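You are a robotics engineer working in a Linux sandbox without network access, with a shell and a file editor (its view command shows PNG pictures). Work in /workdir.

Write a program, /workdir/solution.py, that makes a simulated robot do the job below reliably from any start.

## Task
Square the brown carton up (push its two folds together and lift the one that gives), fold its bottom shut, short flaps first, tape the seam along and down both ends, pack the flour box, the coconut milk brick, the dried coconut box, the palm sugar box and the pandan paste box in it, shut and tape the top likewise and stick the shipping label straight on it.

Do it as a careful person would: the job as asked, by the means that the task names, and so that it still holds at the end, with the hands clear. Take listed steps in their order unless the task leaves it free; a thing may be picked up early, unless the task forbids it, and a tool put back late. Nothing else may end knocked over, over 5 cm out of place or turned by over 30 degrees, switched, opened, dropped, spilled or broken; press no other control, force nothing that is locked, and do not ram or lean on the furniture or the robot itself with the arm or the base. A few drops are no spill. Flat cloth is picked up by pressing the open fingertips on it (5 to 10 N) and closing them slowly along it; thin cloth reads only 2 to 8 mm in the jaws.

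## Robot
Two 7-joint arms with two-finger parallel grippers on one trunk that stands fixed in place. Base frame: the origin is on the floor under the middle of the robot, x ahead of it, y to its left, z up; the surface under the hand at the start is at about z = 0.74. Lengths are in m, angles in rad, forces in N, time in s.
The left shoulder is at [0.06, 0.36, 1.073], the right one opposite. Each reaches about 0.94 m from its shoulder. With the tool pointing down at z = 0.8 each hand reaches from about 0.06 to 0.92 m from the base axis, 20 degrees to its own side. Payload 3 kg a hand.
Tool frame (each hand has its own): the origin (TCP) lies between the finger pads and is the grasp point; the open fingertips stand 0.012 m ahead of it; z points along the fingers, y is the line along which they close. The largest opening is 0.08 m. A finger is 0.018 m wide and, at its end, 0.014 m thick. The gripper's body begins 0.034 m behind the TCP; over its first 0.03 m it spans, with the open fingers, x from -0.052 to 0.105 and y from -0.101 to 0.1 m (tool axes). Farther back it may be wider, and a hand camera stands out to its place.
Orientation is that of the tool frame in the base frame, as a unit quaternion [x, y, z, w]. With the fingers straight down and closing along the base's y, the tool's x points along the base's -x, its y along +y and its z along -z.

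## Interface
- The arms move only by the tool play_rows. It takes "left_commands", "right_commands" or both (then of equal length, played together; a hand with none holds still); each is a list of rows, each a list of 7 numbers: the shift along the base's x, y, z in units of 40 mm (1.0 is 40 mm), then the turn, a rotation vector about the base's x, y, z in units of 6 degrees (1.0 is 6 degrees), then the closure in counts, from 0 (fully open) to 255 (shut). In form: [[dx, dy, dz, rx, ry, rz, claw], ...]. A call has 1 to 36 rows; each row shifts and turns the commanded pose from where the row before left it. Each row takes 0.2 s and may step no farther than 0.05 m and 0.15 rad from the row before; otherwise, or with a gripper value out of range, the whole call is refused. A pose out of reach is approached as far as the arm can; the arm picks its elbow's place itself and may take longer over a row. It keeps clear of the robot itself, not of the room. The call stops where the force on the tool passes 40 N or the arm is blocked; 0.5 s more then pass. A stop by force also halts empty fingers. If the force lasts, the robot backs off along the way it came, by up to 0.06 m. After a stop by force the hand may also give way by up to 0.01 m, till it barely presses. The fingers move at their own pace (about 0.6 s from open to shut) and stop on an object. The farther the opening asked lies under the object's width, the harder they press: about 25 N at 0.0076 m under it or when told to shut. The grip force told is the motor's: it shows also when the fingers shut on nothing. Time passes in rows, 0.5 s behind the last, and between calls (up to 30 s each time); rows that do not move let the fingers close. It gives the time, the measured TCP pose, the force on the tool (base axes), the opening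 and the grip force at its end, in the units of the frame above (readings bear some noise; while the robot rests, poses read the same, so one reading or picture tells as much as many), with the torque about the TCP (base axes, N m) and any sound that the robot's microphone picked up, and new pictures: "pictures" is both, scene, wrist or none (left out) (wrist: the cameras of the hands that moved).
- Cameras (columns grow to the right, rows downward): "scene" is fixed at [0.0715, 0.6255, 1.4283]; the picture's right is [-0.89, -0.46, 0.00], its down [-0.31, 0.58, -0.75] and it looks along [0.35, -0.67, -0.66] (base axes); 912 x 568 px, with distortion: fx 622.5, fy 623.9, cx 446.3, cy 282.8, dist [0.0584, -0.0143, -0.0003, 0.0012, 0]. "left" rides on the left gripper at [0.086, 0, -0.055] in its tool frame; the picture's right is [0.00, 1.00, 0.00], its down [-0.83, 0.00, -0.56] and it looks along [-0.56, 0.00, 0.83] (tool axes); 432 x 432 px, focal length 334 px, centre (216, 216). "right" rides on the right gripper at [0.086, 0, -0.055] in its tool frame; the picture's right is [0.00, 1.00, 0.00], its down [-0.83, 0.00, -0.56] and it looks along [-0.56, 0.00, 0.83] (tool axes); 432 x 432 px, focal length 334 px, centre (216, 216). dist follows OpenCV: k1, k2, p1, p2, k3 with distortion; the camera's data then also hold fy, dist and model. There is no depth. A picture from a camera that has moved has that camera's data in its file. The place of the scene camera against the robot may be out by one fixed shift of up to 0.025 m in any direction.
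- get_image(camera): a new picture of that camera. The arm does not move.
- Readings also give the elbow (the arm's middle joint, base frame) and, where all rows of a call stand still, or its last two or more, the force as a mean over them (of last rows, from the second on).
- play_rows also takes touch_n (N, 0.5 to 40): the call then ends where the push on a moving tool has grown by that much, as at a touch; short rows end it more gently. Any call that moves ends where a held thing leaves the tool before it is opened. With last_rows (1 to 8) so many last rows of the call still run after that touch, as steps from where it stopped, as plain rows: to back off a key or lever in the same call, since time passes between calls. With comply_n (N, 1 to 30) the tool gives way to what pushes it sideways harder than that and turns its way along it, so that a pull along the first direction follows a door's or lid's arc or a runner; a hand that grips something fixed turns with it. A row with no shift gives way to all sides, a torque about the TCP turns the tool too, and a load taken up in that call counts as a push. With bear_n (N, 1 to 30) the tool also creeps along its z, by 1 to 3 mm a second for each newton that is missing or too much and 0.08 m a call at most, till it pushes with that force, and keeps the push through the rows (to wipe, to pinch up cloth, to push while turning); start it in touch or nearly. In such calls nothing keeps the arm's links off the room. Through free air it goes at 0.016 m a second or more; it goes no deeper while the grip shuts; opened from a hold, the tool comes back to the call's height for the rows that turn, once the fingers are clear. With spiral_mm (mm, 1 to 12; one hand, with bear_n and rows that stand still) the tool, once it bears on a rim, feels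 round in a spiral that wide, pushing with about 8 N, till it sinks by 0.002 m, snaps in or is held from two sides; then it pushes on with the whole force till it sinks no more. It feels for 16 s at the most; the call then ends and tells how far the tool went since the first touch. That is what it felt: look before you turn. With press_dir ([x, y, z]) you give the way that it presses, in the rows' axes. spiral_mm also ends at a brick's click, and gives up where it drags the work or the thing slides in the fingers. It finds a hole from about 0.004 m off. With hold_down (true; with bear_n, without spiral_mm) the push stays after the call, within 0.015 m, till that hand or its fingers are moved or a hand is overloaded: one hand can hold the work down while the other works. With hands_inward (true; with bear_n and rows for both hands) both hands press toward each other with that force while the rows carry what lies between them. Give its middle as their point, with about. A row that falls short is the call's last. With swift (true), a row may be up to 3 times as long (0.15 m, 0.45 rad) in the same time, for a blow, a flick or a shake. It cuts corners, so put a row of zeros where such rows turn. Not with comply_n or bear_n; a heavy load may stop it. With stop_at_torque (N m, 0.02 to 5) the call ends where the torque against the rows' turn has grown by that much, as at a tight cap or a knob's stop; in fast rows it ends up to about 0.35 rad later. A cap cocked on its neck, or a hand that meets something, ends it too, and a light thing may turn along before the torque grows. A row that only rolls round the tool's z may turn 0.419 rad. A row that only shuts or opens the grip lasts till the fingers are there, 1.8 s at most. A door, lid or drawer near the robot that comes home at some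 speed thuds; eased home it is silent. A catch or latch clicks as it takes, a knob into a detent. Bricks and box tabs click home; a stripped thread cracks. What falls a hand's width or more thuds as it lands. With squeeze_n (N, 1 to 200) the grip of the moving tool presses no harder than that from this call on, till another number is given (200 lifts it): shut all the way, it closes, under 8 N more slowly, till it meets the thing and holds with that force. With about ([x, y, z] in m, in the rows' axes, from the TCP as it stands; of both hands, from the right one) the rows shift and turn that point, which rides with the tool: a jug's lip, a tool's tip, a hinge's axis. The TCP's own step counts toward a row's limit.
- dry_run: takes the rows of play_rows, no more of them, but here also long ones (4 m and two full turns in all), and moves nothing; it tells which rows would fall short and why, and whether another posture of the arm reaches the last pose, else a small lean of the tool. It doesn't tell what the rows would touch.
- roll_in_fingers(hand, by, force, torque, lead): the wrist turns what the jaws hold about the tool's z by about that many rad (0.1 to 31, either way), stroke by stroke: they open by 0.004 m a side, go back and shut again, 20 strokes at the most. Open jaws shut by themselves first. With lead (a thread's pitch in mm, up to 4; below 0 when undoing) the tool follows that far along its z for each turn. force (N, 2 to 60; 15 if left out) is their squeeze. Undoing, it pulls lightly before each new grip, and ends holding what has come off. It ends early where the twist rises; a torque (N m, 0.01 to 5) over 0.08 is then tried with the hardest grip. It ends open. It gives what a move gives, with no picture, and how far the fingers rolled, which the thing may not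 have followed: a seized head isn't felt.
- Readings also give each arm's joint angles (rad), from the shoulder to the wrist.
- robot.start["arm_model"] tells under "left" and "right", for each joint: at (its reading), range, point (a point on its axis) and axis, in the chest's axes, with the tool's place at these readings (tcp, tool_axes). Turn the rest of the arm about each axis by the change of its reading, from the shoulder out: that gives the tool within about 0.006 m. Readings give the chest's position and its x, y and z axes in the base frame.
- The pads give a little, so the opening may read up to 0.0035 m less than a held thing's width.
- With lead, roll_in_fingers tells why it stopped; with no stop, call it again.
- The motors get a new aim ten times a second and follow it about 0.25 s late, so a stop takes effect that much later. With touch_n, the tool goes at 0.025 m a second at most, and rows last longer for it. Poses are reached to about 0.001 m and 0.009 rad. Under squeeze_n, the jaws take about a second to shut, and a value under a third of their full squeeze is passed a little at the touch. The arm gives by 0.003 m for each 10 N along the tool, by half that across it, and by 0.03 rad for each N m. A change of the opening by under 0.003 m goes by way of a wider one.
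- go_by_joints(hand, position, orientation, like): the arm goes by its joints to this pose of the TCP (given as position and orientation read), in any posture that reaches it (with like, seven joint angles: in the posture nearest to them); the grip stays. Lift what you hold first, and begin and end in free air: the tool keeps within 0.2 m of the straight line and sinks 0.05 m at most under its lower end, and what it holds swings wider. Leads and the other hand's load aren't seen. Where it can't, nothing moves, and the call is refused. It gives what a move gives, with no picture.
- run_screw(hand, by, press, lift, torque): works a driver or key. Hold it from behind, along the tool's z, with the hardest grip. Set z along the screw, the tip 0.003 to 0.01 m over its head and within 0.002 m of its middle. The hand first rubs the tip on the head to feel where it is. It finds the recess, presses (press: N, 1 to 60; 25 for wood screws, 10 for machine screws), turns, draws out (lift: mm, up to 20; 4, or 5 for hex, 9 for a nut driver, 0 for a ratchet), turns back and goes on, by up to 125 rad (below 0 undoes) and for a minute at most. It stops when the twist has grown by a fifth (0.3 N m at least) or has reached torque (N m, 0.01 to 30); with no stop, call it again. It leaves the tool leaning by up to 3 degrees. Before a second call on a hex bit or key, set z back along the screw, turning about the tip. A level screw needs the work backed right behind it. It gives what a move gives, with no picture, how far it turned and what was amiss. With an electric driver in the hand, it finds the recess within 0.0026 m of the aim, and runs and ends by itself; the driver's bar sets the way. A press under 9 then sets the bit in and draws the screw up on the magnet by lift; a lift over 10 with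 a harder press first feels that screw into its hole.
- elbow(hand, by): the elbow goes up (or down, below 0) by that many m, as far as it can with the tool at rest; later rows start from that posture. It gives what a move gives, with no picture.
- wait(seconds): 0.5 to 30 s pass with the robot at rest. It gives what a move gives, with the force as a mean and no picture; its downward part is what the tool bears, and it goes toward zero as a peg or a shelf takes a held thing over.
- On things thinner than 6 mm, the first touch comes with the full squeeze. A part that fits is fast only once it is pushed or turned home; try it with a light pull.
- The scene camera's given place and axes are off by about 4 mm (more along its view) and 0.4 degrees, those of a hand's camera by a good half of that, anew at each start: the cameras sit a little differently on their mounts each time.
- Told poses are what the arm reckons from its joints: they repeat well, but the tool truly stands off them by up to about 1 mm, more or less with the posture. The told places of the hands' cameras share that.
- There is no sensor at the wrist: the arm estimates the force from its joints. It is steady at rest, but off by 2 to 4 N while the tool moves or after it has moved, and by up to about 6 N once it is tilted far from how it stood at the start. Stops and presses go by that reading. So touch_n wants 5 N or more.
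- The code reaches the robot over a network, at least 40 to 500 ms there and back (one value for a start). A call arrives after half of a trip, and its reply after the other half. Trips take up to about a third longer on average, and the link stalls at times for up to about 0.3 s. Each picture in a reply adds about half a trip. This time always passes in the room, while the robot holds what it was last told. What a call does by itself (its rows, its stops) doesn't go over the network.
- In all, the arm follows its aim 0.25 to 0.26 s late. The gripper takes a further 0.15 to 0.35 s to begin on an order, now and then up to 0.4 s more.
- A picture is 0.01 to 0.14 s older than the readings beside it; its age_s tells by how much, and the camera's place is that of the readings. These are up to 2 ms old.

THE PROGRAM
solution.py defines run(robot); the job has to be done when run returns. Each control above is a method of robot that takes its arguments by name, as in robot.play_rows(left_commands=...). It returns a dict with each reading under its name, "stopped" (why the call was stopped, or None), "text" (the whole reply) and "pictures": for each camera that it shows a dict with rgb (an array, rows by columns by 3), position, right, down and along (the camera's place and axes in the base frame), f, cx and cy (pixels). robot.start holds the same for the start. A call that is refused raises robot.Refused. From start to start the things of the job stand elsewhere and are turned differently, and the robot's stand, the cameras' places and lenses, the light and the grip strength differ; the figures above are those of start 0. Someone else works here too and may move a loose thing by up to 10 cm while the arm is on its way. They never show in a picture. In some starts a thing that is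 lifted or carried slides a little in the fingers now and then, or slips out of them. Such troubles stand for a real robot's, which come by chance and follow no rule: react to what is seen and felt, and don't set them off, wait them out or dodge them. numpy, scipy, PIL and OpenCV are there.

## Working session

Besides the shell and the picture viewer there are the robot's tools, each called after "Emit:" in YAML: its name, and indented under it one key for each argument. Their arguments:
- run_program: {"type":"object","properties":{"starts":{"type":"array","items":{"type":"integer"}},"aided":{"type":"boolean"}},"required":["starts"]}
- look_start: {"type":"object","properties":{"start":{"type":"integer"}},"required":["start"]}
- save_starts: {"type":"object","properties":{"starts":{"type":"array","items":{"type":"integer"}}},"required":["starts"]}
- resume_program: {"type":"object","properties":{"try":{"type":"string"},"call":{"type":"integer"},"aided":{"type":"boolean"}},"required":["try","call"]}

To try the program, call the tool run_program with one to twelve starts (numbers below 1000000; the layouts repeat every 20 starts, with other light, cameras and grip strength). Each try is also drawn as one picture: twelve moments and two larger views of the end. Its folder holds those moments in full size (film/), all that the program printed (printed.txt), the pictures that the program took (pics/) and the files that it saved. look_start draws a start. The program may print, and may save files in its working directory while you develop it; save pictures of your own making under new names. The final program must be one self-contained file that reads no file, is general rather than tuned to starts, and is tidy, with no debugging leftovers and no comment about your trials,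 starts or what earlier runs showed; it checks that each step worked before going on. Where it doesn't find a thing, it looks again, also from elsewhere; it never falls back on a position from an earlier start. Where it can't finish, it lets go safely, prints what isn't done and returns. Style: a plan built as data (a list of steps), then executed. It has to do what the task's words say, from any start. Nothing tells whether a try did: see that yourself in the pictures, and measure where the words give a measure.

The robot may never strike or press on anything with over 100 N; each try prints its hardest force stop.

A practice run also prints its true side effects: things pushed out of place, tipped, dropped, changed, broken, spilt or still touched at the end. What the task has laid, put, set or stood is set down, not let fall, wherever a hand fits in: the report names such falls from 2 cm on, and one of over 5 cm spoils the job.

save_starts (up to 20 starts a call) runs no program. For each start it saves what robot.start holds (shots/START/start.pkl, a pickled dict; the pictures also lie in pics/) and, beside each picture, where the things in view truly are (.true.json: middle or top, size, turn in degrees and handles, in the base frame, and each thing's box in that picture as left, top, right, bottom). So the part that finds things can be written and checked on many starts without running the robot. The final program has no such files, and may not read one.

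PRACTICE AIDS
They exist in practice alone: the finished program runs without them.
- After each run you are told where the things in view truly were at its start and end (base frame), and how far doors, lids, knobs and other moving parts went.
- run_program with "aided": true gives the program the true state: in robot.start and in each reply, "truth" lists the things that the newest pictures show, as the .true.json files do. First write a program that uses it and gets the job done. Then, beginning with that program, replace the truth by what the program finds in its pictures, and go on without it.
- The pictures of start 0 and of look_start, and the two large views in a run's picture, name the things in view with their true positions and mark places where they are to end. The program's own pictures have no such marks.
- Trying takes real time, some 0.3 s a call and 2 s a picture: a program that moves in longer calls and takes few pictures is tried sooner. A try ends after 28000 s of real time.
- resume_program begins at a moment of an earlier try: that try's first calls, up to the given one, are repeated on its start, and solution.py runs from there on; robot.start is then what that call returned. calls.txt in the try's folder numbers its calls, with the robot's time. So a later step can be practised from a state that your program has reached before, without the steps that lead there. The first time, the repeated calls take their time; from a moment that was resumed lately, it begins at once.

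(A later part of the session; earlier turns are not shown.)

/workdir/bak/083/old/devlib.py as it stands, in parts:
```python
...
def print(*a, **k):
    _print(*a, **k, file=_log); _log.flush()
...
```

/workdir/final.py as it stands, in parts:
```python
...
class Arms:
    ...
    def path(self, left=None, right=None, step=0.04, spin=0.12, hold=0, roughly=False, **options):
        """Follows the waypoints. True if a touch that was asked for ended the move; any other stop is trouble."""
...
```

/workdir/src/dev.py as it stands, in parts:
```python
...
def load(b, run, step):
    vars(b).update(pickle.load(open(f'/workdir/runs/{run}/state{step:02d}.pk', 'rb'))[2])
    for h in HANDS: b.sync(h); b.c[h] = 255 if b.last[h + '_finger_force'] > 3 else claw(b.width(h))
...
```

```bash
cd /workdir; for s in 168 176; do echo == $s; cat runs/084_start$s/printed.txt | tail -30; ls runs/084_start$s; python3 - <<E
import glob,json,os
fs=sorted(glob.glob('/workdir/runs/084_start$s/pics/*.json'),key=lambda f:int(os.path.basename(f).split('_')[0]))
for f in fs:
    if 'true' in f: continue
    j=json.load(open(f)); print(os.path.basename(f),[round(x,3) for x in j['position']],[round(x,2) for x in j['along']])
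E
done | cut -c1-200 | head -230
```

```text
== 168
calls.txt
film
film.png
pics
printed.txt
solution.py
000_left.json [0.435, 0.162, 1.044] [0.56, 0.0, -0.83]
000_scene.json [0.296, -0.751, 1.375] [0.3, 0.75, -0.59]
000_right.json [0.535, -0.26, 1.131] [0.56, 0.0, -0.83]
002_left.json [0.33, 0.199, 1.22] [0.37, -0.04, -0.93]
003_right.json [0.33, -0.141, 1.25] [0.32, 0.04, -0.95]
006_left.json [0.58, 0.12, 1.15] [0.41, 0.0, -0.91]
007_right.json [0.54, -0.451, 1.18] [0.27, 0.0, -0.96]
010_left.json [0.581, 0.064, 1.045] [-0.0, -0.56, -0.83]
011_right.json [0.582, -0.429, 1.045] [0.0, 0.57, -0.82]
032_right.json [0.38, -0.258, 1.079] [0.6, 0.0, -0.8]
048_right.json [0.384, -0.264, 1.08] [0.6, 0.01, -0.8]
050_left.json [0.58, 0.028, 1.196] [0.0, -0.55, -0.83]
051_right.json [0.585, -0.415, 1.196] [-0.01, 0.56, -0.83]
067_left.json [0.524, 0.072, 1.196] [0.0, -0.56, -0.83]
068_right.json [0.526, -0.372, 1.195] [-0.01, 0.56, -0.83]
078_left.json [0.523, 0.075, 1.196] [0.0, -0.55, -0.83]
079_right.json [0.527, -0.37, 1.195] [-0.01, 0.56, -0.83]
094_left.json [0.524, 0.075, 1.196] [0.0, -0.55, -0.83]
095_right.json [0.528, -0.37, 1.196] [-0.01, 0.57, -0.82]
114_left.json [0.371, 0.047, 1.195] [0.36, -0.42, -0.83]
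115_right.json [0.659, -0.287, 1.194] [-0.36, 0.43, -0.83]
117_right.json [0.48, -0.56, 0.976] [0.56, 0.09, -0.83]
127_left.json [0.409, 0.005, 1.185] [0.36, -0.42, -0.83]
184_left.json [0.373, 0.048, 1.195] [0.36, -0.43, -0.83]
185_right.json [0.657, -0.289, 1.196] [-0.37, 0.43, -0.83]
187_left.json [0.406, 0.01, 1.194] [0.36, -0.43, -0.83]
188_right.json [0.69, -0.326, 1.195] [-0.37, 0.43, -0.83]
193_left.json [0.406, 0.01, 1.194] [0.36, -0.43, -0.83]
194_right.json [0.688, -0.327, 1.195] [-0.36, 0.43, -0.83]
205_left.json [0.516, 0.092, 1.194] [0.0, -0.56, -0.83]
206_right.json [0.514, -0.35, 1.194] [0.0, 0.57, -0.82]
217_left.json [0.516, 0.051, 1.194] [-0.0, -0.56, -0.83]
218_right.json [0.514, -0.391, 1.194] [0.0, 0.57, -0.82]
230_left.json [0.517, 0.121, 1.192] [-0.01, -0.56, -0.83]
231_right.json [0.514, -0.321, 1.193] [0.0, 0.57, -0.82]
243_left.json [0.514, 0.091, 1.192] [-0.0, -0.56, -0.83]
244_right.json [0.515, -0.351, 1.192] [0.0, 0.57, -0.82]
248_left.json [0.532, 0.256, 0.962] [0.23, -0.51, -0.83]
271_left.json [0.466, -0.136, 1.173] [0.13, 0.01, -0.99]
273_left.json [0.513, 0.086, 1.194] [0.01, -0.56, -0.83]
274_right.json [0.519, -0.355, 1.192] [-0.01, 0.56, -0.83]
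278_left.json [0.37, 0.19, 0.966] [0.49, 0.28, -0.83]
301_left.json [0.466, -0.138, 1.174] [0.13, 0.0, -0.99]
303_left.json [0.515, 0.081, 1.196] [0.01, -0.56, -0.83]
304_right.json [0.517, -0.357, 1.193] [-0.0, 0.56, -0.83]
316_left.json [0.514, 0.018, 1.196] [0.0, -0.56, -0.83]
317_right.json [0.514, -0.421, 1.192] [0.0, 0.57, -0.82]
320_right.json [0.734, -0.153, 0.962] [0.2, 0.53, -0.82]
337_right.json [0.465, -0.206, 1.171] [0.14, 0.0, -0.99]
339_right.json [0.657, -0.274, 0.962] [0.57, -0.04, -0.82]
341_right.json [0.733, -0.195, 0.962] [0.19, -0.53, -0.83]
351_right.json [0.708, -0.196, 0.962] [0.19, -0.53, -0.83]
374_right.json [0.465, -0.204, 1.173] [0.13, -0.0, -0.99]
376_left.json [0.515, 0.013, 1.196] [0.0, -0.56, -0.83]
377_right.json [0.516, -0.425, 1.195] [0.0, 0.56, -0.83]
380_left.json [0.608, 0.113, 0.965] [0.54, -0.14, -0.83]
404_left.json [0.449, -0.231, 1.135] [0.35, 0.0, -0.93]
406_left.json [0.514, -0.012, 1.194] [0.01, -0.56, -0.83]
407_right.json [0.519, -0.453, 1.195] [0.0, 0.56, -0.83]
421_left.json [0.514, 0.12, 1.195] [0.01, -0.56, -0.83]
422_right.json [0.514, -0.32, 1.195] [0.0, 0.57, -0.82]
430_left.json [0.516, 0.114, 1.194] [0.0, -0.56, -0.83]
432_right.json [0.518, -0.326, 1.194] [0.0, 0.56, -0.83]
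444_left.json [0.522, 0.118, 1.195] [-0.0, -0.56, -0.83]
445_right.json [0.519, -0.323, 1.194] [0.01, 0.56, -0.83]
460_left.json [0.371, 0.045, 1.195] [0.37, -0.42, -0.83]
461_right.json [0.658, -0.286, 1.196] [-0.37, 0.42, -0.83]
463_right.json [0.479, -0.566, 0.977] [0.55, 0.11, -0.83]
472_left.json [0.41, 0.002, 1.103] [0.37, -0.43, -0.83]
519_left.json [0.376, 0.045, 1.147] [0.36, -0.43, -0.83]
520_right.json [0.655, -0.288, 1.148] [-0.36, 0.43, -0.83]
526_left.json [0.373, 0.045, 1.148] [0.37, -0.42, -0.83]
527_right.json [0.657, -0.291, 1.147] [-0.37, 0.43, -0.82]
530_left.json [0.577, 0.19, 0.985] [0.56, 0.01, -0.83]
536_left.json [0.518, 0.276, 0.973] [0.64, -0.56, -0.53]
557_left.json [0.372, 0.046, 1.148] [0.37, -0.43, -0.83]
558_right.json [0.658, -0.292, 1.148] [-0.36, 0.43, -0.83]
== 176
calls.txt
film
film.png
pics
printed.txt
solution.py
000_left.json [0.575, 0.228, 1.059] [0.56, -0.0, -0.83]
000_scene.json [0.211, -0.704, 1.501] [0.24, 0.62, -0.75]
000_right.json [0.499, -0.295, 1.082] [0.56, -0.0, -0.83]
002_left.json [0.33, 0.199, 1.22] [0.37, -0.04, -0.93]
003_right.json [0.329, -0.14, 1.25] [0.32, 0.04, -0.95]
006_left.json [0.435, 0.12, 1.151] [0.41, -0.0, -0.91]
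007_right.json [0.394, -0.451, 1.179] [0.27, 0.0, -0.96]
010_left.json [0.442, 0.06, 1.047] [-0.02, -0.56, -0.83]
011_right.json [0.424, -0.431, 1.045] [0.02, 0.56, -0.83]
032_right.json [0.23, -0.25, 1.08] [0.6, -0.03, -0.8]
047_right.json [0.232, -0.254, 1.081] [0.59, -0.03, -0.81]
049_left.json [0.445, 0.026, 1.196] [-0.02, -0.56, -0.83]
050_right.json [0.424, -0.417, 1.196] [0.03, 0.56, -0.83]
068_left.json [0.441, 0.08, 1.195] [-0.0, -0.56, -0.83]
069_right.json [0.439, -0.361, 1.196] [0.01, 0.56, -0.83]
079_left.json [0.441, 0.082, 1.195] [-0.01, -0.56, -0.83]
080_right.json [0.436, -0.358, 1.195] [0.01, 0.56, -0.83]
095_left.json [0.44, 0.08, 1.196] [-0.0, -0.56, -0.83]
096_right.json [0.438, -0.359, 1.196] [0.01, 0.56, -0.83]
110_left.json [0.296, 0.044, 1.195] [0.37, -0.42, -0.83]
111_right.json [0.585, -0.286, 1.196] [-0.37, 0.42, -0.83]
114_right.json [0.323, -0.522, 0.977] [0.56, 0.09, -0.83]
123_left.json [0.331, -0.0, 1.186] [0.37, -0.42, -0.83]
172_left.json [0.295, 0.042, 1.197] [0.37, -0.43, -0.83]
173_right.json [0.583, -0.287, 1.197] [-0.36, 0.42, -0.83]
184_left.json [0.443, 0.119, 1.198] [-0.0, -0.56, -0.83]
185_right.json [0.439, -0.319, 1.195] [0.01, 0.56, -0.83]
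196_left.json [0.423, 0.079, 1.197] [-0.0, -0.56, -0.83]
197_right.json [0.418, -0.359, 1.196] [0.0, 0.56, -0.83]
210_left.json [0.44, 0.119, 1.196] [-0.0, -0.56, -0.83]
211_right.json [0.439, -0.319, 1.195] [0.0, 0.56, -0.83]
222_left.json [0.41, 0.08, 1.195] [-0.0, -0.56, -0.83]
223_right.json [0.409, -0.359, 1.194] [0.01, 0.56, -0.83]
226_left.json [0.303, 0.074, 1.01] [0.55, 0.07, -0.83]
250_left.json [0.361, -0.141, 1.174] [0.13, 0.01, -0.99]
252_left.json [0.29, 0.106, 0.965] [0.39, 0.4, -0.83]
276_left.json [0.361, -0.14, 1.173] [0.14, -0.0, -0.99]
278_left.json [0.409, 0.08, 1.195] [0.01, -0.56, -0.83]
279_right.json [0.412, -0.359, 1.195] [-0.0, 0.55, -0.83]
291_left.json [0.401, 0.039, 1.194] [0.0, -0.56, -0.83]
293_right.json [0.4, -0.4, 1.194] [0.0, 0.56, -0.83]
296_right.json [0.579, -0.126, 0.964] [0.19, 0.52, -0.83]
314_right.json [0.352, -0.181, 1.173] [0.13, 0.0, -0.99]
316_right.json [0.523, -0.379, 0.965] [0.53, 0.17, -0.83]
339_right.json [0.351, -0.18, 1.173] [0.13, -0.0, -0.99]
342_left.json [0.223, 0.264, 0.964] [0.55, 0.12, -0.83]
363_left.json [0.35, -0.18, 1.173] [0.14, 0.0, -0.99]
368_left.json [0.402, 0.039, 1.195] [-0.0, -0.56, -0.83]
369_right.json [0.4, -0.401, 1.195] [0.01, 0.56, -0.83]
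382_left.json [0.441, 0.12, 1.195] [0.01, -0.56, -0.83]
383_right.json [0.441, -0.321, 1.194] [0.0, 0.56, -0.83]
392_left.json [0.445, 0.118, 1.194] [-0.0, -0.56, -0.83]
393_right.json [0.44, -0.323, 1.194] [0.0, 0.56, -0.83]
406_left.json [0.444, 0.12, 1.195] [-0.0, -0.56, -0.83]
407_right.json [0.439, -0.321, 1.194] [0.0, 0.56, -0.83]
424_left.json [0.295, 0.045, 1.194] [0.37, -0.43, -0.82]
426_right.json [0.584, -0.286, 1.196] [-0.37, 0.42, -0.83]
428_right.json [0.324, -0.524, 0.977] [0.56, 0.09, -0.83]
436_left.json [0.331, 0.002, 1.103] [0.38, -0.42, -0.82]
482_left.json [0.293, 0.044, 1.147] [0.38, -0.42, -0.82]
483_right.json [0.584, -0.286, 1.149] [-0.37, 0.42, -0.83]
486_left.json [0.589, 0.034, 0.983] [0.44, 0.36, -0.82]
493_left.json [0.49, 0.07, 0.972] [0.85, -0.05, -0.52]
516_left.json [0.403, 0.104, 1.06] [-0.11, -0.68, -0.73]
517_right.json [0.587, -0.29, 1.148] [-0.37, 0.42, -0.83]
```

```bash
cd /workdir; python3 - <<'E'
import cv2,numpy as np
def L(s,n):
    im=cv2.imread(f'/workdir/runs/084_start{s}/pics/{n}.png'); im=np.clip((im/255.)**.75*255*1.05,0,255).astype(np.uint8)
    cv2.putText(im,f'{s} {n}',(4,20),0,.6,(255,255,255),2); return im
r1=np.hstack([L(168,'404_left'),L(168,'184_left'),L(168,'185_right')])
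r2=np.hstack([L(168,'193_left'),L(168,'194_right'),L(176,'482_left')])
r3=np.hstack([L(176,'483_right'),L(176,'516_left'),L(176,'517_right')])
cv2.imwrite('/workdir/pics/m3.png',np.vstack([r1,r2,r3]))
E
tail -8 runs/084_start176/calls.txt | cut -c1-220; sed -n 183,196p runs/084_start168/calls.txt | cut -c1-200
```

```text
463 1513.7 s play_rows
464 1514.2 s get_image
465 1515.1 s get_image
466 1517.5 s play_rows
467 1518.7 s play_rows
468 1520.1 s play_rows
469 1525.3 s go_by_joints
470 1531.1 s play_rows
183 569.0 s dry_run
184 574.4 s play_rows
185 576.6 s play_rows
186 578.1 s play_rows
187 579.9 s play_rows
188 585.4 s play_rows
189 587.9 s play_rows
190 589.7 s play_rows
191 592.8 s play_rows
192 595.7 s play_rows
193 595.9 s get_image
194 596.2 s get_image
195 598.5 s dry_run
196 602.8 s play_rows
```

View /workdir/pics/m3.png

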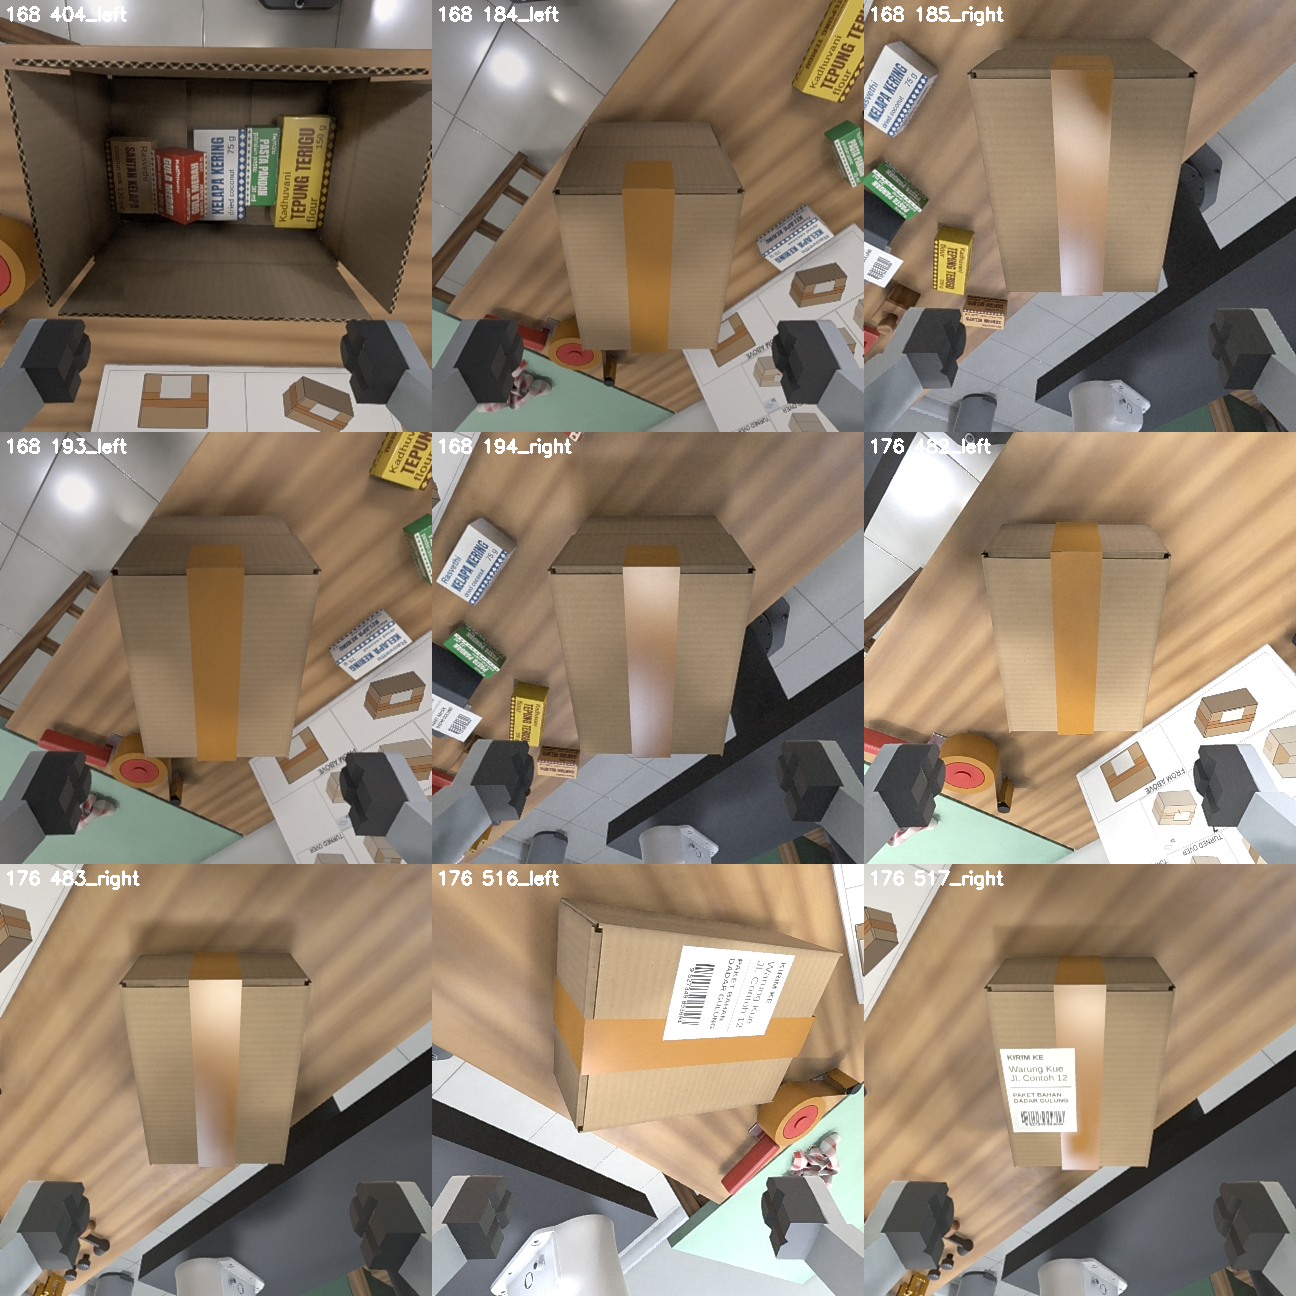

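View /workdir/runs/084_start176/film.png

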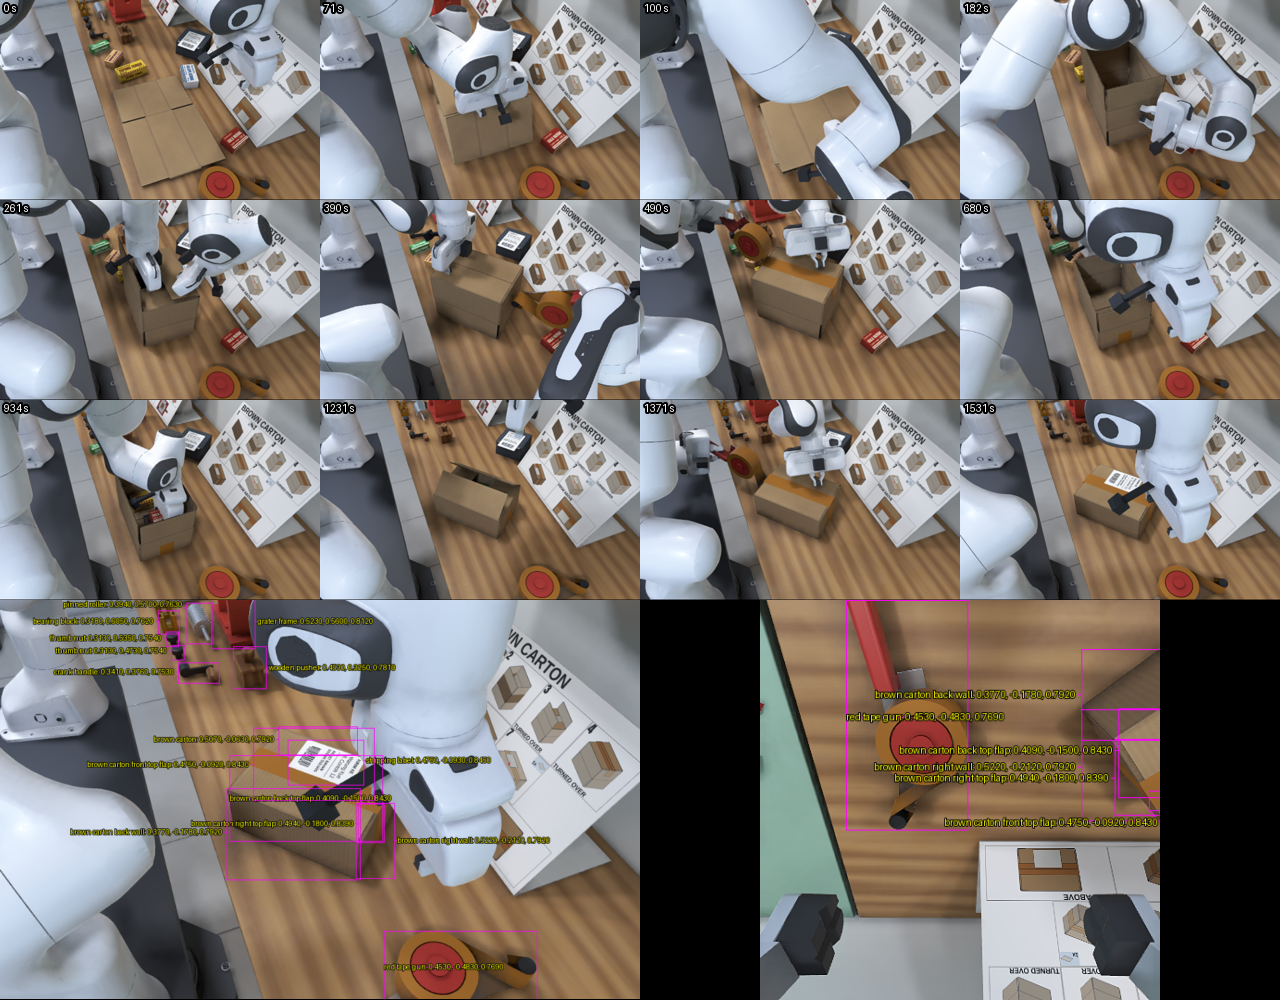

